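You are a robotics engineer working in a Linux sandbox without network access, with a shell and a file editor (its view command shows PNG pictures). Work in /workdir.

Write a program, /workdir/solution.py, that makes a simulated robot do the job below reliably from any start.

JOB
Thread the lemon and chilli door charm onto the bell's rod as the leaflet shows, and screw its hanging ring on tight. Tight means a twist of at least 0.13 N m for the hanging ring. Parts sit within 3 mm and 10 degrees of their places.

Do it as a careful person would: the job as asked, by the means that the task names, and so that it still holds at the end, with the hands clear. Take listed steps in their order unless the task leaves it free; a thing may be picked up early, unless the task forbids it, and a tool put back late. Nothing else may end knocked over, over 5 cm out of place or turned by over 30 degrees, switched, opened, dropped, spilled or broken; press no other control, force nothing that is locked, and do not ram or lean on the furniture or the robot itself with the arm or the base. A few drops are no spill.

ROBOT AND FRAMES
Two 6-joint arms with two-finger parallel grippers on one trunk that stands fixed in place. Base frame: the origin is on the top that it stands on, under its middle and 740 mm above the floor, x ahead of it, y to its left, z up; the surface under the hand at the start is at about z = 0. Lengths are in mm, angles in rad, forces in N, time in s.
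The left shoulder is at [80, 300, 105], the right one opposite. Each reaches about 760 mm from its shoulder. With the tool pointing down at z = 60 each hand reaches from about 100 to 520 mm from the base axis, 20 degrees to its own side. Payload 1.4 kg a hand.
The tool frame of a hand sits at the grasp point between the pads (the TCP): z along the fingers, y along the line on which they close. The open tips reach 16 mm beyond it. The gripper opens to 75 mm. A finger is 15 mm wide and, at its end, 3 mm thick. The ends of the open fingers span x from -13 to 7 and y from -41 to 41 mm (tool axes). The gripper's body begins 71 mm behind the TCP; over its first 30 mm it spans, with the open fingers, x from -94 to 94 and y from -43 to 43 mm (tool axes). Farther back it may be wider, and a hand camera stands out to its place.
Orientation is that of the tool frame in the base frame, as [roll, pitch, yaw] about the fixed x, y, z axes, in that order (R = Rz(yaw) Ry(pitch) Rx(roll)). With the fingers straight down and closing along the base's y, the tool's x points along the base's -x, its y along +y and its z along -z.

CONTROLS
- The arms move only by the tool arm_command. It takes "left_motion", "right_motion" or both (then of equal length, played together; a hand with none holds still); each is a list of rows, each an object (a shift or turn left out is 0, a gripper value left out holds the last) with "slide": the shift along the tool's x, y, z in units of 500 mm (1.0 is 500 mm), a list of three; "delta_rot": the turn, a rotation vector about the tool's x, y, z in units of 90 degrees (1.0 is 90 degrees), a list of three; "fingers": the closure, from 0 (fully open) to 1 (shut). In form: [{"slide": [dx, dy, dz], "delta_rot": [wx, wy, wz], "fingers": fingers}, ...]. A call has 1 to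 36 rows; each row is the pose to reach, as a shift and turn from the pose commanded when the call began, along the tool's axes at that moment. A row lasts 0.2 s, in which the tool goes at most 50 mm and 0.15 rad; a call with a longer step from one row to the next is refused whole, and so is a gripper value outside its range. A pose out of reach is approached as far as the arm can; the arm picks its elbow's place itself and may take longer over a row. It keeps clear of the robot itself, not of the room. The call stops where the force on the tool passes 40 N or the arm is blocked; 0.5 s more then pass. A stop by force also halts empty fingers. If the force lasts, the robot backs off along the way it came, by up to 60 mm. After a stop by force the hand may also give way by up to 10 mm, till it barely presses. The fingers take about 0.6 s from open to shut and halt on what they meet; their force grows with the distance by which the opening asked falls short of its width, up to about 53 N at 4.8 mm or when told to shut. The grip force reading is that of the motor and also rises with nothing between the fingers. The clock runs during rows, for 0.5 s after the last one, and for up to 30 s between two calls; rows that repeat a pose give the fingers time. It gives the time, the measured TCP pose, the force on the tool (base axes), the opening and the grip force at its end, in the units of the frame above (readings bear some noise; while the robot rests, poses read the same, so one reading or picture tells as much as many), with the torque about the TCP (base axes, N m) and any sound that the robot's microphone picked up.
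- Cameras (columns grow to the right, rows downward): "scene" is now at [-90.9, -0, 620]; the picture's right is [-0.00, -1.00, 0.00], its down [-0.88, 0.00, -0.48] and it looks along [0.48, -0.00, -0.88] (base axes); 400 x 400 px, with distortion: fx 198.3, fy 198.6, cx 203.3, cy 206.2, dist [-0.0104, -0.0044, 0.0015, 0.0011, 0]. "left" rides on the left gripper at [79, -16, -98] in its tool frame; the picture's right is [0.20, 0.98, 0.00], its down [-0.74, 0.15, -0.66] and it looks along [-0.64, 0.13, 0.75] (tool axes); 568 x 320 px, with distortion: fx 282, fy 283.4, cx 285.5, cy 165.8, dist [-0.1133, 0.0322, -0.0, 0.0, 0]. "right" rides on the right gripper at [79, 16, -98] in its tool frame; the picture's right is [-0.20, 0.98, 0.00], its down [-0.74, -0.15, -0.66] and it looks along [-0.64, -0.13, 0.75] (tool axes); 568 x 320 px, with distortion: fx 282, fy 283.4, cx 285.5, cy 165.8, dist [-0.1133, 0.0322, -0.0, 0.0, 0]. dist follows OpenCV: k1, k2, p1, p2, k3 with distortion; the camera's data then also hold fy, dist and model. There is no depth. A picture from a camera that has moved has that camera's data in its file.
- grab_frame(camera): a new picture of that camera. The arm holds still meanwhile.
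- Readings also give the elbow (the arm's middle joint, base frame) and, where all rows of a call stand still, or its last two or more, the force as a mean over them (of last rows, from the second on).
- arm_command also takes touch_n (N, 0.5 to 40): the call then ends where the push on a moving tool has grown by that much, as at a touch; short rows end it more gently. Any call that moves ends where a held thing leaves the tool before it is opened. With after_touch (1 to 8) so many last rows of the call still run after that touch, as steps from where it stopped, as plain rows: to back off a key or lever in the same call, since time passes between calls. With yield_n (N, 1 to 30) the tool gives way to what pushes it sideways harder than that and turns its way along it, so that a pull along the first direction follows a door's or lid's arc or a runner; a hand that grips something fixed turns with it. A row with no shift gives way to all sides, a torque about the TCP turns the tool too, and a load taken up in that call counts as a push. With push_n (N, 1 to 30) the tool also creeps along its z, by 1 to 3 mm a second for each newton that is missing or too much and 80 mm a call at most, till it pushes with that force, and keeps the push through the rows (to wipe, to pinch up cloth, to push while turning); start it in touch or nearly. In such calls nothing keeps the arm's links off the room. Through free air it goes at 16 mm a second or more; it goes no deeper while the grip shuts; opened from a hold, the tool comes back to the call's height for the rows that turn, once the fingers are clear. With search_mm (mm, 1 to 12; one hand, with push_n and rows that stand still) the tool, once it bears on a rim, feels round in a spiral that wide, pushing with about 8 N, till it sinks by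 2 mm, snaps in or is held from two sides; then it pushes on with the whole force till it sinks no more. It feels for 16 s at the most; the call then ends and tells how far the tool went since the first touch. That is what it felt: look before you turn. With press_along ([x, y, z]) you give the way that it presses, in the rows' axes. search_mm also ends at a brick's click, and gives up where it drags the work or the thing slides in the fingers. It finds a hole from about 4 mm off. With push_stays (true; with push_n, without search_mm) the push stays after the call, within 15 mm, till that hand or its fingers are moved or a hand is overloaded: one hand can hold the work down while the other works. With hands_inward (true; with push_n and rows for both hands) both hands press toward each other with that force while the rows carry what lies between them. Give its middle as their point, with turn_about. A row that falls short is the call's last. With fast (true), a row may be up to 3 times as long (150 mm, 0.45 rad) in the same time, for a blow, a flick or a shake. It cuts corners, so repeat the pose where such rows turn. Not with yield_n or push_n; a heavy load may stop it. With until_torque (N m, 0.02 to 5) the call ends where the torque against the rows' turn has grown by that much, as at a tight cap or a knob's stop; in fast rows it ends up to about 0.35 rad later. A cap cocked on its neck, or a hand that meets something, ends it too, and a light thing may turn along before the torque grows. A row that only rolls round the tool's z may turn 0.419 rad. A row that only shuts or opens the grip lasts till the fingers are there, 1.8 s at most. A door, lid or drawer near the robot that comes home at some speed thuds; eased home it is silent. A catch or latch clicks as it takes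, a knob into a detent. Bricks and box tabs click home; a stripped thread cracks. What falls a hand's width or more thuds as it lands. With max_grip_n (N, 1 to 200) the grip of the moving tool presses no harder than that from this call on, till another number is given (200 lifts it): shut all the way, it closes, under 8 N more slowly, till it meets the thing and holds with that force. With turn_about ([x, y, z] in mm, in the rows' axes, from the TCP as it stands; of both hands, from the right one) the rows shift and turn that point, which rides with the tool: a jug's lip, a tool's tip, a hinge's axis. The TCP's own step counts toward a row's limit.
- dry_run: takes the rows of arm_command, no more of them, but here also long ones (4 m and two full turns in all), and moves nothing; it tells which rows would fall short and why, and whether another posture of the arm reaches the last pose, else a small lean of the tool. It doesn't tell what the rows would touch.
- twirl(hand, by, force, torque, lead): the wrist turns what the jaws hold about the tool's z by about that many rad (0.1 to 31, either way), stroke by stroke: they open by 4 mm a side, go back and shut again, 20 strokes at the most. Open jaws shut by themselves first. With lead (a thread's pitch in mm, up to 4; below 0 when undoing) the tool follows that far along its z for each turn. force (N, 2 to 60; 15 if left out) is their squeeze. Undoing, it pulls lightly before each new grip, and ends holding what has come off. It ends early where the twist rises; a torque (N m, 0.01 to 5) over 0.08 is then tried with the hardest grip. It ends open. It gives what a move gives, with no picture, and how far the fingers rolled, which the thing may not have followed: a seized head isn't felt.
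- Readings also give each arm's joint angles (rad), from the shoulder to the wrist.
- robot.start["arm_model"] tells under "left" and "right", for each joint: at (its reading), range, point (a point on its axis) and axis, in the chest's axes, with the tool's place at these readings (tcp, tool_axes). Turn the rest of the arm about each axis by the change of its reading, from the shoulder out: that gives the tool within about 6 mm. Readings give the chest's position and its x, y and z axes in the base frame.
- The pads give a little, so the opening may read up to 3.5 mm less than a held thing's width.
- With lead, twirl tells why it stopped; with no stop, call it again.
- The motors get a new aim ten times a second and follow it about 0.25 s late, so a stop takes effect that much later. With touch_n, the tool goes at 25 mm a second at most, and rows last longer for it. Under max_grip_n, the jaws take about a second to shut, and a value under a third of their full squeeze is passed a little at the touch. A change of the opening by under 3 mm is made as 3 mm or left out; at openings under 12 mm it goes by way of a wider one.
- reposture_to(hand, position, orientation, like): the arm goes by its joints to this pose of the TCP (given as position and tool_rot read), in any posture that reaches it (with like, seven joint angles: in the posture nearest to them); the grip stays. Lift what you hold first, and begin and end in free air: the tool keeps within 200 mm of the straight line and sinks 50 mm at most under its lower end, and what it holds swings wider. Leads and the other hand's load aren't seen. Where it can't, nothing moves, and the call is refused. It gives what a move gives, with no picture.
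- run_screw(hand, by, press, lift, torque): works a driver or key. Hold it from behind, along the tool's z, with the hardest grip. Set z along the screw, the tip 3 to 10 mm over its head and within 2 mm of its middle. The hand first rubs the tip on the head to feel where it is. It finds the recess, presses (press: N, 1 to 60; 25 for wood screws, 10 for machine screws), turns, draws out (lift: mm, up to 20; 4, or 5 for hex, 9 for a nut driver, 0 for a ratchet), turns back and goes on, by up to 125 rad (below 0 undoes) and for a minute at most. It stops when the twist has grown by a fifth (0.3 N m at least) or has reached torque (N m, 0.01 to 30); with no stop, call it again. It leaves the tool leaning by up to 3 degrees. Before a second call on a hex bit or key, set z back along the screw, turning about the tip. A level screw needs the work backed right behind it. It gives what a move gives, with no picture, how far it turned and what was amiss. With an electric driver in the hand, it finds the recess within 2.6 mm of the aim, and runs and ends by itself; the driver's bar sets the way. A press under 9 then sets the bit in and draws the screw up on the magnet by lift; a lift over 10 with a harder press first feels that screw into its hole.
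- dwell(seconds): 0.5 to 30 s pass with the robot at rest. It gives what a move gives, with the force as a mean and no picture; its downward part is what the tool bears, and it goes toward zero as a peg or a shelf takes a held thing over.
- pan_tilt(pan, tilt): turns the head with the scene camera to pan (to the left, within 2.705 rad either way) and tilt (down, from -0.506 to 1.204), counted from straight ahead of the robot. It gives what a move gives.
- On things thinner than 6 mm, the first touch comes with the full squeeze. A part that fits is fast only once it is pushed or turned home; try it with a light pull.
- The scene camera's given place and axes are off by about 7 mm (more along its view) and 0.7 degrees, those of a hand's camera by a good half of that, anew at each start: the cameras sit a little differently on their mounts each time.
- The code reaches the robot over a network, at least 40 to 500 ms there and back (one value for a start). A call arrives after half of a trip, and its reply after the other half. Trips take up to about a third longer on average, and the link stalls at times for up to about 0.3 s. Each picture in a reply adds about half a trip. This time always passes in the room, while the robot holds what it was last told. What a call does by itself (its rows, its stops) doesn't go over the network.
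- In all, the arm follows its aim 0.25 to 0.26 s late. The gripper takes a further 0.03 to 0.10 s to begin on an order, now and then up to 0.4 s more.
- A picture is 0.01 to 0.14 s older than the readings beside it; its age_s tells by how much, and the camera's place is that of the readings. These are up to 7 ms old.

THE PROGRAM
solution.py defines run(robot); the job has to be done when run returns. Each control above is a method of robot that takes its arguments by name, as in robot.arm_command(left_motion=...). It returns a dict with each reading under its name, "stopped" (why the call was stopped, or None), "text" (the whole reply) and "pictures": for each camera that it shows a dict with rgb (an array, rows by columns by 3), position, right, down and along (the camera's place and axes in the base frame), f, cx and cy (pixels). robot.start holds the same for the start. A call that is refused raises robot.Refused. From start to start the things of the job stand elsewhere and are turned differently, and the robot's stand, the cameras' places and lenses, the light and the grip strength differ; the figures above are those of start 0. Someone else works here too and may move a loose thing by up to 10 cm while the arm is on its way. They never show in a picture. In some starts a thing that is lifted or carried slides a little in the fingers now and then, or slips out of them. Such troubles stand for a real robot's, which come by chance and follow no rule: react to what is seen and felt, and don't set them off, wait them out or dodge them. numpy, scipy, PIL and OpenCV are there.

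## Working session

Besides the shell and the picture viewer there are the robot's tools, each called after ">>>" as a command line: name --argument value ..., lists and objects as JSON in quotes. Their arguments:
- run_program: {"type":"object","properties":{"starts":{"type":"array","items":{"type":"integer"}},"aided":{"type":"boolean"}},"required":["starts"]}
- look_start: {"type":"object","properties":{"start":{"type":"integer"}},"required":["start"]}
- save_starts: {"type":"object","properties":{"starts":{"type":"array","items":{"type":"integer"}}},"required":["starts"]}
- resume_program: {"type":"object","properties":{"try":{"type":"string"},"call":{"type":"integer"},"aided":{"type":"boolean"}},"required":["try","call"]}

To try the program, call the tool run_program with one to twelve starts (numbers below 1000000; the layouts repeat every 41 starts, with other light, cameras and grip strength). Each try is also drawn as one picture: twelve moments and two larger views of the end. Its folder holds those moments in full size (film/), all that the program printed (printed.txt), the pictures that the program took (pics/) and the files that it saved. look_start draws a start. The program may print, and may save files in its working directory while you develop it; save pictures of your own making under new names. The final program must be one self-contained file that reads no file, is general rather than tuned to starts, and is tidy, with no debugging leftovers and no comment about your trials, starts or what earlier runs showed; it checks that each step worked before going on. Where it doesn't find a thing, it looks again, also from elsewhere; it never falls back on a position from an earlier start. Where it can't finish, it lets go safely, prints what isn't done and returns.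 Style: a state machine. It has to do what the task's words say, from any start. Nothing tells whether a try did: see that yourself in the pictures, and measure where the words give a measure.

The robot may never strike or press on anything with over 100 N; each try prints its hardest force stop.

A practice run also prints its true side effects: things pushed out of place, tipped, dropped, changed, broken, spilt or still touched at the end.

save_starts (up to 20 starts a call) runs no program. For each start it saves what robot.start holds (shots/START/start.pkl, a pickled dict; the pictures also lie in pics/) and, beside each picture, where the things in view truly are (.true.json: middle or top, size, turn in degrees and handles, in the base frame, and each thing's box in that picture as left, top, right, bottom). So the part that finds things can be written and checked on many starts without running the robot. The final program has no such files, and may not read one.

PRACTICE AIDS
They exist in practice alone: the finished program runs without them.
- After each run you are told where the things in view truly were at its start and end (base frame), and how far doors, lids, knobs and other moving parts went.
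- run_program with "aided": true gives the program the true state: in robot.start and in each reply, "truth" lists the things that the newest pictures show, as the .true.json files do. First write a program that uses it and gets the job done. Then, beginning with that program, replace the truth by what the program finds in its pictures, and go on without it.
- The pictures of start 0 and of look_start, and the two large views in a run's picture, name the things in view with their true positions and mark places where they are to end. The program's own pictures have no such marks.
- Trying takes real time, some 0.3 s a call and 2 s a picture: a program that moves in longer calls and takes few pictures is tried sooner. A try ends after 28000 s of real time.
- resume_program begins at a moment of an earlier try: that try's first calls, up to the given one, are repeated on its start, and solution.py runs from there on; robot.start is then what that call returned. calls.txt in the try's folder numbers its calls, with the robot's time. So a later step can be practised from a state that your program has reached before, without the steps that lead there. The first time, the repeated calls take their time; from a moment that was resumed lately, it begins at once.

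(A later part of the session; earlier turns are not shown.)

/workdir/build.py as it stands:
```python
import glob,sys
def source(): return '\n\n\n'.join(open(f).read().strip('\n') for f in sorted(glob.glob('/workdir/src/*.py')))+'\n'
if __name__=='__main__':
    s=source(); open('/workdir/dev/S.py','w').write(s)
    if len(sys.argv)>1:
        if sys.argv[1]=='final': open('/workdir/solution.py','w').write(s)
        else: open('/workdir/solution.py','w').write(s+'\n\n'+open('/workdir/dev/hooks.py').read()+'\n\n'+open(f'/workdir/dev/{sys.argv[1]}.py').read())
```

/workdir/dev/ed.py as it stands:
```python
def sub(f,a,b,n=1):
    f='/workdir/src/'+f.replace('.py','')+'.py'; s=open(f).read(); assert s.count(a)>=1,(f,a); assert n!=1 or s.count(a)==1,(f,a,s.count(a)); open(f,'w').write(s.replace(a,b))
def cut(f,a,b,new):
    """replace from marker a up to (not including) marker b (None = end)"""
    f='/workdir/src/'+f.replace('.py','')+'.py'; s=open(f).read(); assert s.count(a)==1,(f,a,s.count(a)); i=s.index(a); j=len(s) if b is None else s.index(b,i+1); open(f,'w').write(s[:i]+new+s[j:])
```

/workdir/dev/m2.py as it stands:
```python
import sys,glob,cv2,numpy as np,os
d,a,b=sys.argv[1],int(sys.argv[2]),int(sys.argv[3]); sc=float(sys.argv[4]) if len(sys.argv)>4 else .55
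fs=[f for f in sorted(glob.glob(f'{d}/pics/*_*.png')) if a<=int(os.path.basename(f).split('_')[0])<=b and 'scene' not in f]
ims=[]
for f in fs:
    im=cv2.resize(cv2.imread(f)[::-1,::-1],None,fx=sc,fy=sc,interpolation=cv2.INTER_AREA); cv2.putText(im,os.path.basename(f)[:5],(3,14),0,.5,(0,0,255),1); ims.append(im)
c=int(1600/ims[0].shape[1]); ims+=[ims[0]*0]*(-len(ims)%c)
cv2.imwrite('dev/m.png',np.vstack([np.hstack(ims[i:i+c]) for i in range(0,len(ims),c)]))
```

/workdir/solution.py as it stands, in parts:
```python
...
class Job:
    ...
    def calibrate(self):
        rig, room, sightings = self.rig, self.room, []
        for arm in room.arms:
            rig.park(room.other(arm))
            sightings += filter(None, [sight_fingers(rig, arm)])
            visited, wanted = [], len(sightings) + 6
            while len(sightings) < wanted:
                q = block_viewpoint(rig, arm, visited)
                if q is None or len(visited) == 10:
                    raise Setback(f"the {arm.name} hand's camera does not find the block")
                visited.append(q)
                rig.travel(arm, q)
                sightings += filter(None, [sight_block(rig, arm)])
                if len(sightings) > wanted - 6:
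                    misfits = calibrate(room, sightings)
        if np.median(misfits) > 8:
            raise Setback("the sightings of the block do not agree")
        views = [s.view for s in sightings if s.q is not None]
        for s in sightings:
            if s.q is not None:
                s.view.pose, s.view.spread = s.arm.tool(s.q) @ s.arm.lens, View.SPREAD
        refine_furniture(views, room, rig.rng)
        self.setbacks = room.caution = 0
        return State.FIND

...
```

```bash
cd /workdir && python dev/m2.py runs/069_start615 1 135 0.4; sed -n '/^def block_viewpoint/,/^def calibrate/p' src/70_survey.py
```

```text
def block_viewpoint(rig, arm, earlier):
    """A posture that shows block and rod whole and differs most from the earlier postures."""
    block = rig.room.block
    q = rig.viewpoints(arm, mapped(block, 70 * Z), (250, 360), (-15, 45), (-2, 16), 22, 3000)
    points = mapped(block, np.vstack([BLOCK[0].corners[:8], ROD_TOP * Z]))
    seen = mapped(inverse(arm.tool(q) @ arm.lens), points)
    across, down = np.abs(seen[..., 0] / seen[..., 2]), seen[..., 1] / seen[..., 2]
    whole = np.all((across < 0.85) & (np.abs(down) < 0.52), axis=1)
    whole &= np.all(down[:, :8] < 0, axis=1)
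    q = q[whole]
    if not earlier:
        return rig.first_free(arm, q, -norm(q - np.median(q, axis=0)))
    return rig.first_free(arm, q, norm(q[:, None] - np.array(earlier)).min(axis=1))
```

View /workdir/dev/m.png

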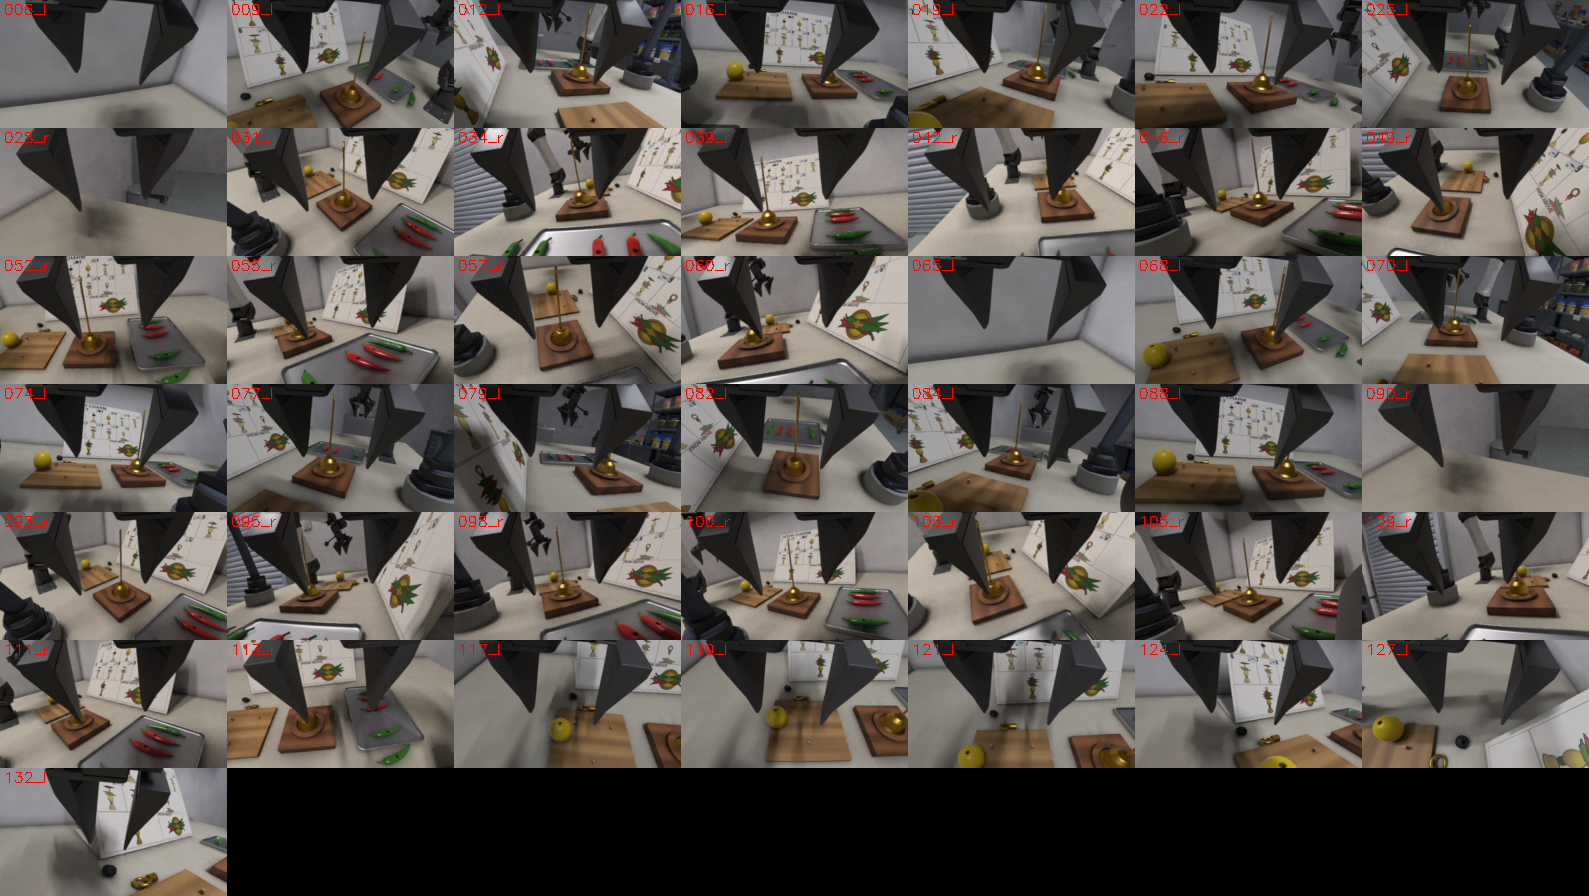

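```bash
cd /workdir && python - <<'E'
import sys; sys.path.insert(0,'dev')
from ed import *
sub('90_job','len(visited) == 10','len(visited) == 14')
E
python build.py final && cp -r src src_bak16 && cp solution.py solution_final16.py && awk 'length>100' solution.py && python -c "import solution" && ls dev/x.py 2>&1
```

```text
ls: cannot access 'dev/x.py': No such file or directory
```

>>> run_program --starts '[627,628,629,630,631,632,633,634,635,636,637,663]'

```text
start 627: the program ran to its end; ended at 3016 s after 9057 calls; force stops 0; side effects: none; picture: runs/071_start627/film.png
truly, at the start (base frame, mm): coal bead middle [251.0, 171.0, 18.0], turned -126.0 degrees; resin lemon middle [440.0, 227.0, 22.0], turned -94.0 degrees; resin chilli middle [127.0, -188.0, 7.0], turned 133.0 degrees; resin chilli middle [320.0, -191.0, 11.0], turned -92.0 degrees; resin chilli middle [231.0, -199.0, 11.0], turned 89.0 degrees; resin chilli middle [278.0, -193.0, 11.0], turned -83.0 degrees; resin chilli middle [359.0, -191.0, 11.0], turned 97.0 degrees; hanging ring middle [313.0, 103.0, 9.0], turned 144.0 degrees; chilli tray middle [276.0, -195.0, 6.0], turned -87.0 degrees; lemon board middle [241.0, 192.0, 12.0], turned -91.0 degrees; charm leaflet middle [547.0, -64.0, 133.0], turned -90.0 degrees; bell rod middle [236.0, -10.0, 114.0], turned -90.0 degrees; threading block middle [236.0, -10.0, 14.0], turned -90.0 degrees
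truly, at the end (base frame, mm): resin lemon middle [236.0, -10.0, 101.0], turned -45.0 degrees; resin chilli middle [127.0, -188.0, 7.0], turned 133.0 degrees; resin chilli middle [233.0, -7.0, 175.0], turned 98.0 degrees; resin chilli middle [239.0, -13.0, 161.0], turned -74.0 degrees; resin chilli middle [235.0, -7.0, 147.0], turned 81.0 degrees; resin chilli middle [238.0, -13.0, 133.0], turned -88.0 degrees; hanging ring middle [313.0, 103.0, 9.0], turned 144.0 degrees; chilli tray middle [276.0, -195.0, 6.0], turned -87.0 degrees; lemon board middle [241.0, 192.0, 12.0], turned -91.0 degrees
PICK: the fingers did not close on the green chilli
FIND: no green chilli can be taken as it lies
FIND: no green chilli can be taken as it lies
FIND: no green chilli can be taken as it lies
FIND: no green chilli can be taken as it lies
FIND: no green chilli can be taken as it lies
FIND: no green chilli can be taken as it lies
FIND: no green chilli can be taken as it lies
FIND: no green chilli can be taken as it lies
FIND: no green chilli can be taken as it lies
FIND: no green chilli can be taken as it lies
FIND: no green chilli can be taken as it lies
FIND: no green chilli can be taken as it lies
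FIND: no green chilli can be taken as it lies
FIND: no green chilli can be taken as it lies
FIND: no green chilli can be taken as it lies
FIND: no green chilli can be taken as it lies
FIND: no green chilli can be taken as it lies
FIND: no green chilli can be taken as it lies
FIND: no green chilli can be taken as it lies
FIND: no green chilli can be taken as it lies
FIND: no green chilli can be taken as it lies
FIND: no green chilli can be taken as it lies
FIND: no green chilli can be taken as it lies
FIND: no green chilli can be taken as it lies
FIND: no green chilli can be taken as it lies
Not done: step 7, the green chilli, is not on the rod
Not done: step 8, the hanging ring, is not on the rod
Not done: the ring is not tight

start 628: the program ran to its end; ended at 1378 s after 641 calls; force stops 0; side effects: none; picture: runs/071_start628/film.png
truly, at the start (base frame, mm): coal bead middle [385.0, 175.0, 10.0], turned -152.0 degrees; resin lemon middle [287.0, 266.0, 35.0], turned 99.0 degrees; resin chilli middle [262.0, -248.0, 12.0], turned -111.0 degrees; resin chilli middle [371.0, -209.0, 11.0], turned -95.0 degrees; resin chilli middle [175.0, -247.0, 7.0], turned 108.0 degrees; resin chilli middle [328.0, -209.0, 11.0], turned -86.0 degrees; resin chilli middle [410.0, -211.0, 11.0], turned 94.0 degrees; hanging ring middle [235.0, 142.0, 16.0], turned -103.0 degrees; chilli tray middle [326.0, -210.0, 6.0], turned -90.0 degrees; lemon board middle [292.0, 203.0, 12.0], turned -86.0 degrees; bell rod middle [286.0, -10.0, 114.0], turned -90.0 degrees; charm leaflet middle [575.0, -28.0, 133.0], turned -93.0 degrees; threading block middle [286.0, -10.0, 14.0], turned -90.0 degrees
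truly, at the end (base frame, mm): resin lemon middle [287.0, -9.0, 101.0], turned 100.0 degrees; resin chilli middle [288.0, -14.0, 189.0], turned -102.0 degrees; resin chilli middle [286.0, -6.0, 147.0], turned 77.0 degrees; resin chilli middle [289.0, -13.0, 133.0], turned -92.0 degrees; resin chilli middle [285.0, -6.0, 175.0], turned 94.0 degrees; resin chilli middle [289.0, -13.0, 161.0], turned -79.0 degrees; hanging ring middle [286.0, -9.0, 217.0], turned 23.0 degrees; chilli tray middle [326.0, -210.0, 6.0], turned -90.0 degrees; lemon board middle [292.0, 203.0, 12.0], turned -86.0 degrees
PICK: the right arm was stopped: stopped in row 10 (right hand): the held thing left the tool; the commanded pose is now the measured one
The charm is threaded and its ring is tight.

start 629: the program ran to its end; ended at 1470 s after 693 calls; force stops 0; side effects: none; picture: runs/071_start629/film.png
truly, at the start (base frame, mm): coal bead middle [222.0, 335.0, 11.0], turned -179.0 degrees; resin lemon middle [488.0, 296.0, 22.0], turned -65.0 degrees; resin chilli middle [242.0, -158.0, 11.0], turned -84.0 degrees; resin chilli middle [371.0, -159.0, 11.0], turned -95.0 degrees; resin chilli middle [281.0, -161.0, 11.0], turned 86.0 degrees; resin chilli middle [328.0, -159.0, 11.0], turned -86.0 degrees; resin chilli middle [410.0, -161.0, 11.0], turned 94.0 degrees; hanging ring middle [333.0, 325.0, 12.0], turned -11.0 degrees; lemon board middle [299.0, 237.0, 12.0], turned -89.0 degrees; chilli tray middle [326.0, -160.0, 6.0], turned -90.0 degrees; bell rod middle [286.0, 40.0, 114.0], turned -90.0 degrees; threading block middle [286.0, 40.0, 14.0], turned -90.0 degrees; charm leaflet middle [594.0, 68.0, 133.0], turned -85.0 degrees
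truly, at the end (base frame, mm): coal bead middle [287.0, 39.0, 68.0], turned 21.0 degrees; resin lemon middle [287.0, 39.0, 101.0], turned -47.0 degrees; resin chilli middle [288.0, 36.0, 189.0], turned -101.0 degrees; resin chilli middle [285.0, 43.0, 175.0], turned 96.0 degrees; resin chilli middle [290.0, 36.0, 161.0], turned -76.0 degrees; resin chilli middle [286.0, 43.0, 147.0], turned 79.0 degrees; resin chilli middle [289.0, 36.0, 133.0], turned -91.0 degrees; hanging ring middle [287.0, 40.0, 217.0], turned -95.0 degrees; lemon board middle [299.0, 237.0, 12.0], turned -89.0 degrees; chilli tray middle [326.0, -160.0, 6.0], turned -90.0 degrees
The charm is threaded and its ring is tight.

start 630: the program ran to its end; ended at 1508 s after 710 calls; force stops 0; side effects: none; picture: runs/071_start630/film.png
truly, at the start (base frame, mm): coal bead middle [239.0, 316.0, 18.0], turned 88.0 degrees; resin lemon middle [414.0, 352.0, 22.0], turned -97.0 degrees; resin chilli middle [192.0, -108.0, 11.0], turned -84.0 degrees; resin chilli middle [321.0, -109.0, 11.0], turned -95.0 degrees; resin chilli middle [231.0, -111.0, 11.0], turned 86.0 degrees; resin chilli middle [278.0, -109.0, 11.0], turned -86.0 degrees; resin chilli middle [360.0, -111.0, 11.0], turned 94.0 degrees; hanging ring middle [149.0, 306.0, 14.0], turned -124.0 degrees; lemon board middle [236.0, 284.0, 12.0], turned -78.0 degrees; chilli tray middle [276.0, -110.0, 6.0], turned -90.0 degrees; bell rod middle [236.0, 90.0, 114.0], turned -90.0 degrees; threading block middle [236.0, 90.0, 14.0], turned -90.0 degrees; charm leaflet middle [536.0, -29.0, 133.0], turned -94.0 degrees
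truly, at the end (base frame, mm): resin lemon middle [235.0, 89.0, 101.0], turned 147.0 degrees; resin chilli middle [237.0, 85.0, 133.0], turned -91.0 degrees; resin chilli middle [233.0, 92.0, 175.0], turned 96.0 degrees; resin chilli middle [237.0, 85.0, 189.0], turned -100.0 degrees; resin chilli middle [234.0, 93.0, 147.0], turned 79.0 degrees; resin chilli middle [238.0, 86.0, 161.0], turned -77.0 degrees; hanging ring middle [236.0, 89.0, 217.0], turned -125.0 degrees; lemon board middle [236.0, 284.0, 12.0], turned -78.0 degrees; bell rod middle [236.0, 89.0, 114.0], turned -91.0 degrees; chilli tray middle [276.0, -110.0, 6.0], turned -90.0 degrees; threading block middle [236.0, 90.0, 14.0], turned -90.0 degrees
PICK: the green chilli is not where it lay
FIND: the hanging ring could not be measured
The charm is threaded and its ring is tight.

start 631: the program ran to its end; ended at 1487 s after 666 calls; force stops 0; side effects: none; picture: runs/071_start631/film.png
truly, at the start (base frame, mm): resin lemon middle [365.0, 337.0, 35.0], turned 86.0 degrees; resin chilli middle [185.0, -68.0, 7.0], turned -74.0 degrees; resin chilli middle [369.0, -41.0, 11.0], turned -91.0 degrees; resin chilli middle [281.0, -49.0, 11.0], turned 90.0 degrees; resin chilli middle [327.0, -43.0, 11.0], turned -82.0 degrees; resin chilli middle [409.0, -41.0, 11.0], turned 98.0 degrees; hanging ring middle [211.0, 272.0, 12.0], turned -13.0 degrees; lemon board middle [300.0, 342.0, 12.0], turned -100.0 degrees; bell rod middle [286.0, 140.0, 114.0], turned -90.0 degrees; threading block middle [286.0, 140.0, 14.0], turned -90.0 degrees; charm leaflet middle [575.0, 137.0, 133.0], turned -90.0 degrees; chilli tray middle [325.0, -45.0, 6.0], turned -86.0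 degrees
truly, at the end (base frame, mm): coal bead middle [286.0, 140.0, 68.0], turned -13.0 degrees; resin lemon middle [288.0, 140.0, 101.0], turned 51.0 degrees; resin chilli middle [289.0, 136.0, 133.0], turned -90.0 degrees; resin chilli middle [285.0, 144.0, 175.0], turned 96.0 degrees; resin chilli middle [290.0, 137.0, 161.0], turned -76.0 degrees; resin chilli middle [286.0, 144.0, 147.0], turned 79.0 degrees; resin chilli middle [289.0, 136.0, 189.0], turned -99.0 degrees; hanging ring middle [287.0, 140.0, 217.0], turned -40.0 degrees; lemon board middle [300.0, 342.0, 12.0], turned -100.0 degrees; bell rod middle [287.0, 140.0, 114.0], turned -91.0 degrees; threading block middle [286.0, 140.0, 14.0], turned -90.0 degrees
FIND: the right arm was stopped: right hand out of reach, approached as far as the arm can
The charm is threaded and its ring is tight.

start 632: the program ran to its end; ended at 1500 s after 693 calls; force stops 0; side effects: none; picture: runs/071_start632/film.png
truly, at the start (base frame, mm): coal bead middle [308.0, 283.0, 18.0], turned -96.0 degrees; resin lemon middle [251.0, 170.0, 35.0], turned 51.0 degrees; resin chilli middle [242.0, -158.0, 11.0], turned -84.0 degrees; resin chilli middle [371.0, -159.0, 11.0], turned -95.0 degrees; resin chilli middle [281.0, -161.0, 11.0], turned 86.0 degrees; resin chilli middle [328.0, -159.0, 11.0], turned -86.0 degrees; resin chilli middle [410.0, -161.0, 11.0], turned 94.0 degrees; hanging ring middle [326.0, 329.0, 12.0], turned 174.0 degrees; lemon board middle [292.0, 245.0, 12.0], turned -95.0 degrees; chilli tray middle [326.0, -160.0, 6.0], turned -90.0 degrees; charm leaflet middle [566.0, 169.0, 133.0], turned -88.0 degrees; bell rod middle [286.0, 40.0, 114.0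], turned -90.0 degrees; threading block middle [286.0, 40.0, 14.0], turned -90.0 degrees
truly, at the end (base frame, mm): resin lemon middle [286.0, 39.0, 101.0], turned 28.0 degrees; resin chilli middle [288.0, 35.0, 133.0], turned -93.0 degrees; resin chilli middle [284.0, 43.0, 175.0], turned 96.0 degrees; resin chilli middle [289.0, 36.0, 161.0], turned -76.0 degrees; resin chilli middle [286.0, 43.0, 147.0], turned 79.0 degrees; resin chilli middle [288.0, 35.0, 189.0], turned -101.0 degrees; hanging ring middle [287.0, 39.0, 217.0], turned -57.0 degrees; lemon board middle [292.0, 245.0, 12.0], turned -95.0 degrees; chilli tray middle [326.0, -160.0, 6.0], turned -90.0 degrees
PICK: the green chilli is not where it lay
The charm is threaded and its ring is tight.

start 633: the program ran to its end; ended at 1423 s after 692 calls; force stops 0; side effects: none; picture: runs/071_start633/film.png
truly, at the start (base frame, mm): coal bead middle [314.0, 126.0, 18.0], turned -166.0 degrees; resin lemon middle [362.0, 210.0, 35.0], turned 73.0 degrees; resin chilli middle [170.0, -245.0, 9.0], turned -54.0 degrees; resin chilli middle [371.0, -259.0, 11.0], turned -95.0 degrees; resin chilli middle [281.0, -261.0, 11.0], turned 86.0 degrees; resin chilli middle [328.0, -259.0, 11.0], turned -86.0 degrees; resin chilli middle [410.0, -261.0, 11.0], turned 94.0 degrees; hanging ring middle [333.0, 41.0, 6.0], turned -72.0 degrees; chilli tray middle [326.0, -260.0, 6.0], turned -90.0 degrees; lemon board middle [296.0, 140.0, 12.0], turned -90.0 degrees; charm leaflet middle [604.0, -118.0, 133.0], turned -89.0 degrees; bell rod middle [286.0, -60.0, 114.0], turned -90.0 degrees; threading block middle [286.0, -60.0, 14.0], turned -90.0 degrees
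truly, at the end (base frame, mm): coal bead middle [287.0, -61.0, 68.0], turned -105.0 degrees; resin lemon middle [287.0, -61.0, 101.0], turned 112.0 degrees; resin chilli middle [288.0, -64.0, 189.0], turned -98.0 degrees; resin chilli middle [285.0, -58.0, 175.0], turned 95.0 degrees; resin chilli middle [290.0, -64.0, 161.0], turned -77.0 degrees; resin chilli middle [286.0, -57.0, 147.0], turned 79.0 degrees; resin chilli middle [289.0, -65.0, 133.0], turned -91.0 degrees; hanging ring middle [286.0, -61.0, 217.0], turned -95.0 degrees; chilli tray middle [326.0, -260.0, 6.0], turned -90.0 degrees; lemon board middle [297.0, 149.0, 12.0], turned -87.0 degrees
The charm is threaded and its ring is tight.

start 634: the program ran to its end; ended at 1426 s after 644 calls; force stops 0; side effects: none; picture: runs/071_start634/film.png
truly, at the start (base frame, mm): coal bead middle [265.0, 179.0, 18.0], turned 81.0 degrees; resin lemon middle [310.0, 270.0, 35.0], turned -99.0 degrees; resin chilli middle [192.0, -158.0, 11.0], turned -84.0 degrees; resin chilli middle [321.0, -159.0, 11.0], turned -95.0 degrees; resin chilli middle [231.0, -161.0, 11.0], turned 86.0 degrees; resin chilli middle [278.0, -159.0, 11.0], turned -86.0 degrees; resin chilli middle [360.0, -161.0, 11.0], turned 94.0 degrees; hanging ring middle [230.0, 296.0, 16.0], turned 89.0 degrees; lemon board middle [241.0, 250.0, 12.0], turned -95.0 degrees; chilli tray middle [276.0, -160.0, 6.0], turned -90.0 degrees; charm leaflet middle [550.0, 106.0, 133.0], turned -93.0 degrees; bell rod middle [236.0, 40.0, 114.0], turned -90.0 degrees; threading block middle [236.0, 40.0, 14.0], turned -90.0 degrees
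truly, at the end (base frame, mm): resin lemon middle [237.0, 41.0, 101.0], turned -79.0 degrees; resin chilli middle [240.0, 38.0, 161.0], turned -76.0 degrees; resin chilli middle [235.0, 45.0, 175.0], turned 96.0 degrees; resin chilli middle [239.0, 37.0, 133.0], turned -91.0 degrees; resin chilli middle [236.0, 45.0, 147.0], turned 79.0 degrees; resin chilli middle [239.0, 37.0, 189.0], turned -99.0 degrees; hanging ring middle [237.0, 41.0, 217.0], turned -92.0 degrees; lemon board middle [241.0, 250.0, 12.0], turned -95.0 degrees; chilli tray middle [276.0, -160.0, 6.0], turned -90.0 degrees
The charm is threaded and its ring is tight.

start 635: the program ran to its end; ended at 1587 s after 720 calls; force stops 0; side effects: none; picture: runs/071_start635/film.png
truly, at the start (base frame, mm): resin lemon middle [348.0, 326.0, 35.0], turned -137.0 degrees; resin chilli middle [246.0, -83.0, 11.0], turned 86.0 degrees; resin chilli middle [371.0, -59.0, 11.0], turned -95.0 degrees; resin chilli middle [170.0, -95.0, 7.0], turned -112.0 degrees; resin chilli middle [328.0, -59.0, 11.0], turned -86.0 degrees; resin chilli middle [410.0, -61.0, 11.0], turned 94.0 degrees; hanging ring middle [285.0, 426.0, 9.0], turned 124.0 degrees; lemon board middle [281.0, 328.0, 12.0], turned -87.0 degrees; bell rod middle [286.0, 140.0, 114.0], turned -90.0 degrees; threading block middle [286.0, 140.0, 14.0], turned -90.0 degrees; charm leaflet middle [572.0, 162.0, 133.0], turned -88.0 degrees; chilli tray middle [326.0, -60.0, 6.0], turned -90.0 degrees
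truly, at the end (base frame, mm): resin lemon middle [285.0, 140.0, 101.0], turned -100.0 degrees; resin chilli middle [287.0, 137.0, 161.0], turned -76.0 degrees; resin chilli middle [284.0, 144.0, 147.0], turned 79.0 degrees; resin chilli middle [287.0, 137.0, 133.0], turned -90.0 degrees; resin chilli middle [283.0, 144.0, 175.0], turned 95.0 degrees; resin chilli middle [286.0, 136.0, 189.0], turned -99.0 degrees; hanging ring middle [285.0, 140.0, 217.0], turned -52.0 degrees; lemon board middle [281.0, 328.0, 12.0], turned -87.0 degrees; bell rod middle [285.0, 140.0, 114.0], turned -92.0 degrees; threading block middle [286.0, 140.0, 14.0], turned -90.0 degrees
PICK: the fingers met something on their way to the hanging ring
PICK: the left arm was stopped: stopped in row 9 (left hand): the held thing left the tool; the commanded pose is now the measured one
FIND: the hanging ring could not be measured
The charm is threaded and its ring is tight.

start 636: the program ran to its end; ended at 1513 s after 694 calls; force stops 0; side effects: none; picture: runs/071_start636/film.png
truly, at the start (base frame, mm): coal bead middle [214.0, 297.0, 18.0], turned 132.0 degrees; resin lemon middle [309.0, 271.0, 35.0], turned -67.0 degrees; resin chilli middle [118.0, -148.0, 7.0], turned 88.0 degrees; resin chilli middle [321.0, -159.0, 11.0], turned -95.0 degrees; resin chilli middle [231.0, -161.0, 11.0], turned 86.0 degrees; resin chilli middle [278.0, -159.0, 11.0], turned -86.0 degrees; resin chilli middle [360.0, -161.0, 11.0], turned 94.0 degrees; hanging ring middle [157.0, 260.0, 12.0], turned -51.0 degrees; lemon board middle [250.0, 244.0, 12.0], turned -85.0 degrees; chilli tray middle [276.0, -160.0, 6.0], turned -90.0 degrees; charm leaflet middle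 [546.0, 102.0, 133.0], turned -92.0 degrees; bell rod middle [236.0, 40.0, 114.0], turned -90.0 degrees; threading block middle [236.0, 40.0, 14.0], turned -90.0 degrees
truly, at the end (base frame, mm): resin lemon middle [236.0, 40.0, 101.0], turned -57.0 degrees; resin chilli middle [236.0, 35.0, 189.0], turned -99.0 degrees; resin chilli middle [233.0, 43.0, 175.0], turned 99.0 degrees; resin chilli middle [239.0, 37.0, 161.0], turned -74.0 degrees; resin chilli middle [235.0, 44.0, 147.0], turned 82.0 degrees; resin chilli middle [238.0, 36.0, 133.0], turned -87.0 degrees; hanging ring middle [235.0, 39.0, 217.0], turned -89.0 degrees; lemon board middle [250.0, 244.0, 12.0], turned -85.0 degrees; chilli tray middle [276.0, -160.0, 6.0], turned -90.0 degrees
The charm is threaded and its ring is tight.

start 637: the program ran to its end; ended at 1471 s after 703 calls; force stops 0; side effects: none; picture: runs/071_start637/film.png
truly, at the start (base frame, mm): coal bead middle [285.0, 190.0, 18.0], turned 5.0 degrees; resin lemon middle [373.0, 270.0, 35.0], turned 25.0 degrees; resin chilli middle [171.0, -148.0, 7.0], turned 78.0 degrees; resin chilli middle [371.0, -159.0, 11.0], turned -95.0 degrees; resin chilli middle [281.0, -161.0, 11.0], turned 86.0 degrees; resin chilli middle [328.0, -159.0, 11.0], turned -86.0 degrees; resin chilli middle [410.0, -161.0, 11.0], turned 94.0 degrees; hanging ring middle [383.0, 187.0, 16.0], turned -166.0 degrees; lemon board middle [306.0, 237.0, 12.0], turned -86.0 degrees; chilli tray middle [326.0, -160.0, 6.0], turned -90.0 degrees; charm leaflet middle [586.0, -88.0, 133.0], turned -83.0 degrees; bell rod middle [286.0, 40.0, 114.0], turned -90.0 degrees; threading block middle [286.0, 40.0, 14.0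], turned -90.0 degrees
truly, at the end (base frame, mm): coal bead middle [286.0, 40.0, 68.0], turned 1.0 degrees; resin lemon middle [286.0, 40.0, 101.0], turned -103.0 degrees; resin chilli middle [289.0, 36.0, 161.0], turned -73.0 degrees; resin chilli middle [284.0, 43.0, 175.0], turned 99.0 degrees; resin chilli middle [288.0, 36.0, 133.0], turned -92.0 degrees; resin chilli middle [285.0, 43.0, 147.0], turned 82.0 degrees; resin chilli middle [287.0, 36.0, 189.0], turned -100.0 degrees; hanging ring middle [286.0, 40.0, 217.0], turned -94.0 degrees; lemon board middle [306.0, 237.0, 12.0], turned -86.0 degrees; chilli tray middle [326.0, -160.0, 6.0], turned -90.0 degrees
The charm is threaded and its ring is tight.

start 663: the program ran to its end; ended at 1972 s after 873 calls; force stops 0; side effects: none; picture: runs/071_start663/film.png
truly, at the start (base frame, mm): coal bead middle [264.0, 326.0, 18.0], turned 103.0 degrees; resin lemon middle [292.0, 421.0, 35.0], turned 61.0 degrees; resin chilli middle [242.0, -58.0, 11.0], turned -84.0 degrees; resin chilli middle [371.0, -59.0, 11.0], turned -95.0 degrees; resin chilli middle [281.0, -61.0, 11.0], turned 86.0 degrees; resin chilli middle [328.0, -59.0, 11.0], turned -86.0 degrees; resin chilli middle [410.0, -61.0, 11.0], turned 94.0 degrees; hanging ring middle [213.0, 300.0, 13.0], turned -50.0 degrees; lemon board middle [296.0, 340.0, 12.0], turned -90.0 degrees; bell rod middle [286.0, 140.0, 114.0], turned -90.0 degrees; threading block middle [286.0, 140.0, 14.0], turned -90.0 degrees; charm leaflet middle [566.0, 79.0, 133.0], turned -90.0 degrees; chilli tray middle [326.0, -60.0, 6.0], turned -90.0 degrees
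truly, at the end (base frame, mm): coal bead middle [287.0, 139.0, 68.0], turned 78.0 degrees; resin lemon middle [288.0, 140.0, 101.0], turned -62.0 degrees; resin chilli middle [289.0, 136.0, 133.0], turned -90.0 degrees; resin chilli middle [285.0, 143.0, 175.0], turned 97.0 degrees; resin chilli middle [290.0, 137.0, 161.0], turned -75.0 degrees; resin chilli middle [286.0, 144.0, 147.0], turned 79.0 degrees; resin chilli middle [289.0, 135.0, 189.0], turned -99.0 degrees; hanging ring middle [287.0, 140.0, 217.0], turned 89.0 degrees; lemon board middle [296.0, 340.0, 12.0], turned -90.0 degrees; bell rod middle [287.0, 140.0, 114.0], turned -90.0 degrees; threading block middle [286.0, 140.0, 14.0], turned -90.0 degrees
PICK: the fingers did not close on the coal bead
LINE_UP: the red chilli and the rod don't show as expected
LINE_UP: the red chilli and the rod don't show as expected
PICK: the right arm was stopped: stopped in row 8 (right hand): the held thing left the tool; the commanded pose is now the measured one
PASS_OVER: the right arm was stopped: stopped in row 1 (right hand): the held thing left the tool; the commanded pose is now the measured one
The charm is threaded and its ring is tight.
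```

```bash
cd /workdir && cmp solution.py solution_final16.py && awk '{print $4}' runs/071_start627/calls.txt | sort | uniq -c; grep -n dry_run runs/071_start627/calls.txt | head -2; awk '{k=$4; if(k=="dry_run"){n++} else {if(n>3)print NR-n, n; n=0}}' runs/071_start627/calls.txt | head -30 | tr '\n' ';'; echo; ls -d runs/*start* | awk -F'start' '{ if ($2 % 41 == 12) print }' | tr '\n' ' '; cat src/60_rig.py
```

```text
    261 arm_command
   8649 dry_run
    147 grab_frame
111:111 299.7 s dry_run
112:112 299.8 s dry_run
111 329;630 326;961 331;1296 333;1634 333;1972 331;2308 328;2640 332;2977 330;3312 335;3652 326;3982 334;4321 330;4656 332;4993 328;5325 333;5662 335;6001 336;6341 334;6680 337;7021 335;7360 341;7705 335;8045 335;8385 332;8722 335;
runs/038_start258 runs/048_start340 runs/053_start422 runs/062_start545 runs/071_start627 # ------------------------------------------------------------------------------ moving and looking

# A fading shake at the end of a move frees the joints from their friction.
SETTLING = np.array([(1 - k / 10) * np.array([np.cos(2.1 * k), np.sin(2.1 * k),
                                              np.cos(1.6 * k + 1)]) for k in range(1, 11)])
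GRIP_N = 25


def rows_to(arm, poses, **more):
    """The rows of a command that leads through read poses."""
    steps = inverse(arm.aim) @ poses
    return [{"slide": list(shift / 500), "delta_rot": list(turn / (np.pi / 2)), **more}
            for shift, turn in zip(place(steps), rotvec(axes(steps)))]


def closure(width):
    return float(np.clip(1 - width / FULL_OPENING, 0, 1))


class Rig:
    """The robot's controls, in terms of true poses and free paths."""

    def __init__(self, robot):
        self.robot = robot
        self.arms = [Arm("left", robot.start), Arm("right", robot.start)]
        self.room = Room(self.arms)
        self.gains = {name: white_balance(picture)
                      for name, picture in robot.start["pictures"].items()}
        self.rng = np.random.default_rng(0)
        self.stop = None              # why the last call ended early

    def command(self, arm, rows, **options):
        """One call for one arm.  Returns whether it ran to its end."""
        try:
            reply = self.robot.arm_command(**{arm.name + "_motion": rows}, **options)
        except self.robot.Refused as refusal:
            raise Setback(f"a move was refused: {refusal}") from refusal
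        for each in self.arms:
            each.note(reply)
        short = [key for key in reply if "out of reach" in key]
        self.stop = reply["stopped"] or (short[0] if short else None)
        if self.stop:
            arm.aim = arm.read
        if "would meet" in reply["text"]:
            self.room.caution = min(self.room.caution + 6, 18)
        return not self.stop

    def play(self, arm, q, shake=0.0, **options):
        """Go through the postures q, a row for each; shake is the settling's size in mm."""
        poses = arm.reading(np.atleast_2d(q))
        if np.any(shake):
            poses = np.concatenate([poses, shifted(poses[-1], shake * SETTLING)])
        for part in np.array_split(poses, len(poses) // 31 + 1):
            if not self.command(arm, rows_to(arm, part), **options):
                return False
            arm.aim = part[-1]
        if np.min(shake) >= 1:
            arm.aim = nudged(arm.aim, 0.5 * step_between(arm.aim, arm.read))
        return True

    def permits(self, reach):
        """Ask the robot whether the hand may go a way, and a little nearer to its arm's base."""
        arm, goal = reach.arm, reach.way[-1]
        inward = unit((arm.point[0] - place(goal)) * [1, 1, 0])
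        q = arm.solve(np.array([*reach.way, shifted(goal, 2 * inward)]))
        poses = arm.reading(np.vstack([np.linspace(arm.q, q[0], 8)[1:-1], q]))
        rows = rows_to(arm, poses, fingers=closure(reach.opening))
        try:
            reply = self.robot.dry_run(**{arm.name + "_motion": rows})
        except self.robot.Refused:
            return False
        short = reply.get(f"{arm.name} hand would fall short", "").split("(")[0]
        return all(int(row) <= len(rows) - len(q) for row in re.findall(r"\d+", short))

    def aimed_at(self, arm):
        """The true pose that the last command stands for."""
        return arm.tool(arm.angles(arm.aim))

    def glide(self, arm, *goals, mm=12.0, rad=0.06, shake=0.0, **options):
        """Move the tool in straight lines.  Returns whether it got to the last goal."""
        corners = [self.aimed_at(arm), *goals]
        q = arm.solve(np.concatenate([straight_line(a, b, mm, rad)
                                      for a, b in zip(corners, corners[1:])]))
        if arm.leeway(q).min() < -0.02:
            raise Setback(f"a straight move is out of the {arm.name} arm's reach")
        return self.play(arm, q, shake, **options)

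    def withdraw(self, arm):
        """Take a hand out of close quarters, by the way that was noted when it went in."""
        way, arm.way_out, before = arm.way_out, [], arm.read
        if way and not self.glide(arm, *way, mm=8):
            if len(way) > 1 or arm.load or norm(place(arm.read - before)) > 2:
                arm.way_out = way[-1:]
            raise Setback(f"the {arm.name} arm was stopped: {self.stop}")

    def travel(self, arm, goal, shake=1.5):
        """Go to a posture along a free path."""
        self.withdraw(arm)
        nodes = self.room.route(arm, arm.angles(arm.aim), goal, self.rng)
        way = np.vstack([joint_line(arm, a, b, 28, 0.1) for a, b in zip(nodes, nodes[1:])])
        if not self.play(arm, way, shake):
            passed = np.vstack([nodes[0], way])[:np.argmin(norm(way - arm.q)) + 1]
            arm.way_out = list(arm.tool(passed[:-4:-1]))
            raise Setback(f"the {arm.name} arm was stopped: {self.stop}")

    def set_opening(self, arm, width):
        self.command(arm, [{"fingers": closure(width)}])

    def grip(self, arm, force=GRIP_N):
        self.command(arm, [{"fingers": 1.0}], max_grip_n=force)

    def park(self, arm):
        """Put the arm out to its side, clear of the other arm and of the scene camera's view."""
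        if np.abs(arm.parked - arm.q).max() > 0.05:
            self.travel(arm, arm.parked, shake=0)

    def look(self, arm):
        picture = self.robot.grab_frame(camera=arm.name)["pictures"][arm.name]
        view = View(picture, arm.tool() @ arm.lens, self.gains[arm.name])
        hand = [mapped(arm.tool(), piece) for piece in hand_pieces(arm.width)]
        view.hidden = view.cover(hand, 3)
        return view

    def look_from_head(self):
        picture = self.robot.grab_frame(camera="scene")["pictures"]["scene"]
        return View(picture, camera_pose(picture), self.gains["scene"])

    def turn_head(self, pan, tilt):
        self.robot.pan_tilt(pan=pan, tilt=tilt)

    def viewpoints(self, arm, target, distances, tilts, below=(10, 22), aside=12, count=600):
        """Random postures in which the hand's camera sees a point beyond the fingertips.

        The ranges give its distance, the tool's tilt, and how many degrees the point lies below
        the camera's axis and to its side.
        """
        uniform = self.rng.uniform
        azimuth = heading(target - arm.point[0]) + uniform(-1.9, 1.9, count)
        R = tool_axes(azimuth, uniform(*tilts, count) * DEG)
        sight = unit(np.c_[np.tan(uniform(-aside, aside, count) * DEG),
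                           -np.tan(uniform(*below, count) * DEG), np.ones(count)])
        in_tool = mapped(arm.lens, sight * uniform(*distances, (count, 1)))
        q = arm.solve(pose(R, target - turned(R, in_tool)))
        return q[arm.leeway(q) > 0.05]

    def would_show(self, arm, q, points):
        """Whether the points would show beside the open fingers, in each of the postures q."""
        view = View(self.robot.start["pictures"][arm.name], arm.lens, self.gains[arm.name])
        view.hidden = view.cover(hand_pieces(FULL_OPENING), 14)
        return view.shows(view.pixels(mapped(inverse(arm.tool(q)), points)), 14)

    def first_free(self, arm, q, merit, other_q=None):
        """Of the postures q, the best that keeps clear; the other arm may be given postures."""
        for group in np.array_split(q[np.argsort(-merit)], len(q) // 20 + 1):
            if len(group):
                free = self.room.clearance(arm, group, other_q) > TRAVEL_MARGIN + 3
                if free.any():
                    return group[np.argmax(free)]
        return None
```

```bash
cd /workdir && ls runs/071_start627/pics | grep png | sort -n | tail -62 | tr '\n' ' '; sed -n 1,125p src/50_room.py
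```

```text
641_left.png 644_left.png 647_left.png 653_left.png 655_left.png 658_left.png 659_right.png 661_left.png 662_right.png 664_left.png 665_right.png 674_left.png 677_right.png 679_right.png 1009_right.png 1012_right.png 1346_right.png 1348_right.png 1685_right.png 1688_right.png 2024_right.png 2027_right.png 2362_right.png 2365_right.png 2696_right.png 2698_right.png 3033_right.png 3036_right.png 3369_right.png 3372_right.png 3710_right.png 3713_right.png 4042_right.png 4044_right.png 4381_right.png 4384_right.png 4717_right.png 4720_right.png 5055_right.png 5058_right.png 5389_right.png 5391_right.png 5727_right.png 5729_right.png 6066_right.png 6068_right.png 6407_right.png 6409_right.png 6746_right.png 6749_right.png 7088_right.png 7090_right.png 7428_right.png 7430_right.png 7774_right.png 7776_right.png 8113_right.png 8116_right.png 8454_right.png 8457_right.png 8791_right.png 8794_right.png # ------------------------------------------------------------------------------ free space

SAFE_HEIGHT = 55.0                   # with the travel margin, this clears all that lies about
CEILING = 600.0                      # the wall's shelves and the robot's head are above it
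TRAVEL_MARGIN = 12.0
ARM_MARGIN = 12.0                    # the robot refuses to bring its arms nearer to each other
TABLE_SPOTS = np.stack(grid(np.arange(-100, 680, 40.0), np.arange(-680, 681, 40.0), [0.0]), axis=1)


def arm_balls(arm, q, width=None, carried=None, as_read=False):
    """Balls (n, m, 4) that fill an arm and its hand in the postures q (n, 6).

    Opening and load are the present ones, unless a width and carried balls are given.
    """
    links = arm.links(q) if as_read else arm.true_links(q)
    if width is None and arm.load is not None:
        carried = moved_balls(arm.grasp, arm.load.kind.balls)
    hand = hand_balls(arm.side, arm.width if width is None else width)
    if carried is not None:
        hand = np.vstack([hand, carried])
    p = arm.point
    limbs = [(1, balls_along(0.7 * p[1] + 0.3 * p[2], p[2], 44, 5)),
             (2, balls_along(p[2], p[3], 40, 7)), (3, balls_along(p[3], p[4], 43, 3)),
             (4, balls_along(p[4], arm.wrist, 37, 2)[1:])]
    return np.concatenate([moved_balls(links[:, j], balls) for j, balls in limbs]
                          + [moved_balls(links[:, 5] @ arm.flange, hand)], axis=1)


def corner_gap(a, b):
    """Distance from a square corner, given the distances beyond its two faces."""
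    return np.hypot(np.maximum(a, 0), np.maximum(b, 0)) + np.minimum(np.maximum(a, b), 0)


def slab_gap(T, half, top, points, rounding=0.0):
    """Distance of points from a slab that lies on the table."""
    x, y, z = np.moveaxis(mapped(inverse(T), points), -1, 0)
    aside = corner_gap(np.abs(x) - half[0] + rounding, np.abs(y) - half[1] + rounding)
    return corner_gap(aside - rounding, z - top)


def ball_gap(balls, others):
    """The least gap between each set of balls (n, m, 4) and the other balls (k, 4)."""
    gaps = np.full(len(balls), 999.0)
    for i, own in enumerate(balls):
        low, high = own[:, :3].min(axis=0) - 110, own[:, :3].max(axis=0) + 110
        near = others[np.all((others[:, :3] > low) & (others[:, :3] < high), axis=1)]
        if len(near):
            gaps[i] = np.min(cdist(own[:, :3], near[:, :3]) - own[:, 3:] - near[:, 3])
    return gaps


def sight_gap(eyes, point, balls):
    """How far the lines of sight from the eyes to a point keep from the balls."""
    offsets = balls[:, :3] - point
    along = np.maximum(unit(eyes - point) @ offsets.T, 0)
    return np.min(np.sqrt(np.abs(dot(offsets, offsets) - along ** 2)) - balls[:, 3], axis=-1)


class Room:
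    """Where the things stand, and how far a posture keeps from them."""

    def __init__(self, arms):
        self.arms = arms
        self.block = self.rod = self.board = self.tray = self.leaflet = None
        self.loose = []               # parts that lie about
        self.threaded = []            # parts on the rod, from the bottom up
        self.seen = np.zeros(len(TABLE_SPOTS), bool)
        self.caution = 0.0            # more room round the robot itself, after it refused a move

    def other(self, arm):
        return self.arms[arm is self.arms[0]]

    def forget(self, part):
        """Drop a part from the list; the table round it has to be looked at anew."""
        self.loose = [other for other in self.loose if other is not part]
        self.seen &= norm(TABLE_SPOTS - place(part.pose)) > 160

    def on_table(self, points, margin=0):
        offset = mapped(inverse(self.block), points) - TABLE_MIDDLE
        return np.all(np.abs(offset[..., :2]) < TABLE_HALF - margin, axis=-1)

    def wall_gap(self, points):
        """Distance from the walls that may stand behind the table and at its ends."""
        x, y, _ = np.moveaxis(mapped(inverse(self.block), points) - TABLE_MIDDLE, -1, 0)
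        return np.minimum(TABLE_HALF[0] - np.abs(x), TABLE_HALF[1] - y)

    def leaflet_gap(self, points):
        x, y, z = np.moveaxis(mapped(inverse(self.leaflet), points), -1, 0)
        face = z * np.sin(LEAFLET_LEAN) - (y - LEAFLET_FOOT) * np.cos(LEAFLET_LEAN)
        return np.maximum.reduce([face, np.abs(x) - LEAFLET_SIZE[0] / 2, z - 265])

    def floor(self, point):
        """The height of what lies under a point."""
        tops = [(self.block, BLOCK_HALF, BLOCK_TOP), (self.board, BOARD_HALF, BOARD_TOP),
                (self.tray, TRAY_HALF, TRAY_FLOOR)]
        return max([0.0] + [top for T, half, top in tops
                            if T is not None and slab_gap(T, half, 999, point) < 0])

    def depth_of(self, part):
        """How deep a part seems to reach into what it lies on."""
        return max(self.floor(ball[:3]) + ball[3] - ball[2] for ball in part.balls())

    def gap(self, balls, floor=0.0, skip=()):
        """The least gap between each set of balls and the things, but for those to skip."""
        points = balls[..., :3]
        x, y, z = np.moveaxis(points, -1, 0)
        mast = np.hypot(x + 15, y) - 50
        gaps = [z - floor, CEILING - z, self.wall_gap(points) - 20, x + 200, mast,
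                self.leaflet_gap(points) - 6, slab_gap(self.block, BLOCK_HALF, BLOCK_TOP, points)]
        others = [moved_balls(self.block, BELL_BALLS)]
        for arm in self.arms:
            gaps += [slab_gap(arm.foot, FOOT_HALF, FOOT_TOP, points),
                     slab_gap(arm.foot, [COLUMN_RADIUS] * 2, COLUMN_TOP, points, 30)]
        if self.board is not None:
            gaps.append(slab_gap(self.board, BOARD_HALF, BOARD_TOP, points))
            others.append(moved_balls(self.board, PEG_BALLS))
        if self.tray is not None:
            hollow = np.minimum(-slab_gap(self.tray, TRAY_HALF - 7, 999, points), z - TRAY_FLOOR)
            gaps.append(np.maximum(slab_gap(self.tray, TRAY_HALF, TRAY_RIM, points, 10), hollow))
        if "rod" not in skip:
            others.append(moved_balls(self.rod, ROD_BALLS))
        others += [part.balls() for part in self.loose + self.threaded if part not in skip]
        solid = (np.minimum.reduce(gaps) - balls[..., 3]).min(axis=-1)
        return np.minimum(solid, ball_gap(balls, np.vstack(others)))
```

```bash
cd /workdir && python dev/m2.py runs/071_start627 677 1700 0.7; sed -n 108,116p runs/071_start627/calls.txt; for r in 038_start258 048_start340 053_start422; do echo == $r; grep -h -v "^   " runs/$r/dev.txt 2>/dev/null | grep -E "calibrate|green \[ *1[23][0-9]\. -1[89]|pass_over|FAIL|:" | cut -c1-190; done; cat runs/062_start545/printed.txt; grep -c dry_run runs/062_start545/calls.txt; for f in runs/0[5-7]*/calls.txt; do n=$(grep -c dry_run $f); [ $n -gt 8 ] && echo $f $n; done
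```

```text
108 291.9 s arm_command
109 295.5 s arm_command
110 295.7 s grab_frame
111 299.7 s dry_run
112 299.8 s dry_run
113 299.9 s dry_run
114 300.0 s dry_run
115 300.1 s dry_run
116 300.2 s dry_run
== 038_start258
  100 #37 calibrate [93s cpu 6] [235.02  -9.28   0.  ] [-0.3 -0.2  0.4 -3.3 -1.3  1.7] [ 0.5  0.2 -0.1 -1.3  2.2 -0.2] board [239. 194.   0.] tray [ 275. -196.   -0.] leaf [548. -61.   0.]
  711 #277 find [12s cpu 5] green [ 124. -188.    8.] err [-2.8 -0.2  0.5] tilt 0/0 yaw 2 0.85 left az-45 t10 r-12 w17+10
  919 #341 pick FAILED l w74.5 F[ 0.4 -0.7 -0.4] q[-0.87 -0.3   1.91  1.1   1.57 -0.01] r w23.8 F[-1.1 -0.8 -1. ] q[ 0.85  0.76  1.09  1.25  0.95 -1.61] 
PICK: the right arm was stopped: stopped in row 6 (right hand): the held thing left the tool; the commanded pose is now the measured one
  960 #353 find FAILED 
FIND: the hanging ring could not be measured
  972 #357 find FAILED 
FIND: the hanging ring could not be measured
== 048_start340
  132 #43 calibrate [124s cpu 8] [234.51  -9.44   0.  ] [-0.2  0.1  0.  -3.1 -1.2  1.8] [ 0.5  0.   0.3 -1.5  2.3 -0.4] board [239. 194.   0.] tray [ 275. -195.   -0.] leaf [545. -64.   0.]
  813 #296 find [12s cpu 5] green [ 124. -187.    8.] err [-2.8  0.8  0.5] tilt 0/0 yaw 2 0.84 right az-36 t-20 r-12 w14+5
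== 053_start422
The charm is threaded and its ring is tight.
14
runs/051_start390/calls.txt 9
runs/051_start393/calls.txt 92
runs/051_start397/calls.txt 21
runs/052_start402/calls.txt 11
runs/052_start405/calls.txt 14
runs/052_start408/calls.txt 17
runs/052_start412/calls.txt 10
runs/053_start415/calls.txt 12
runs/053_start417/calls.txt 14
runs/053_start422/calls.txt 14
runs/053_start425/calls.txt 613
runs/055_start384/calls.txt 21
runs/055_start425/calls.txt 322
runs/055_start466/calls.txt 346
runs/057_start510/calls.txt 18
runs/057_start516/calls.txt 10
runs/058_start524/calls.txt 28
runs/059_start529/calls.txt 11
runs/059_start531/calls.txt 18
runs/059_start535/calls.txt 12
runs/060_start431/calls.txt 14
runs/062_start545/calls.txt 14
runs/067_start553/calls.txt 27
runs/067_start563/calls.txt 12
runs/067_start581/calls.txt 10
runs/068_start576/calls.txt 20
runs/068_start597/calls.txt 10
runs/069_start622/calls.txt 29
runs/071_start627/calls.txt 8649
runs/071_start630/calls.txt 9
runs/071_start633/calls.txt 11
runs/071_start663/calls.txt 20
```

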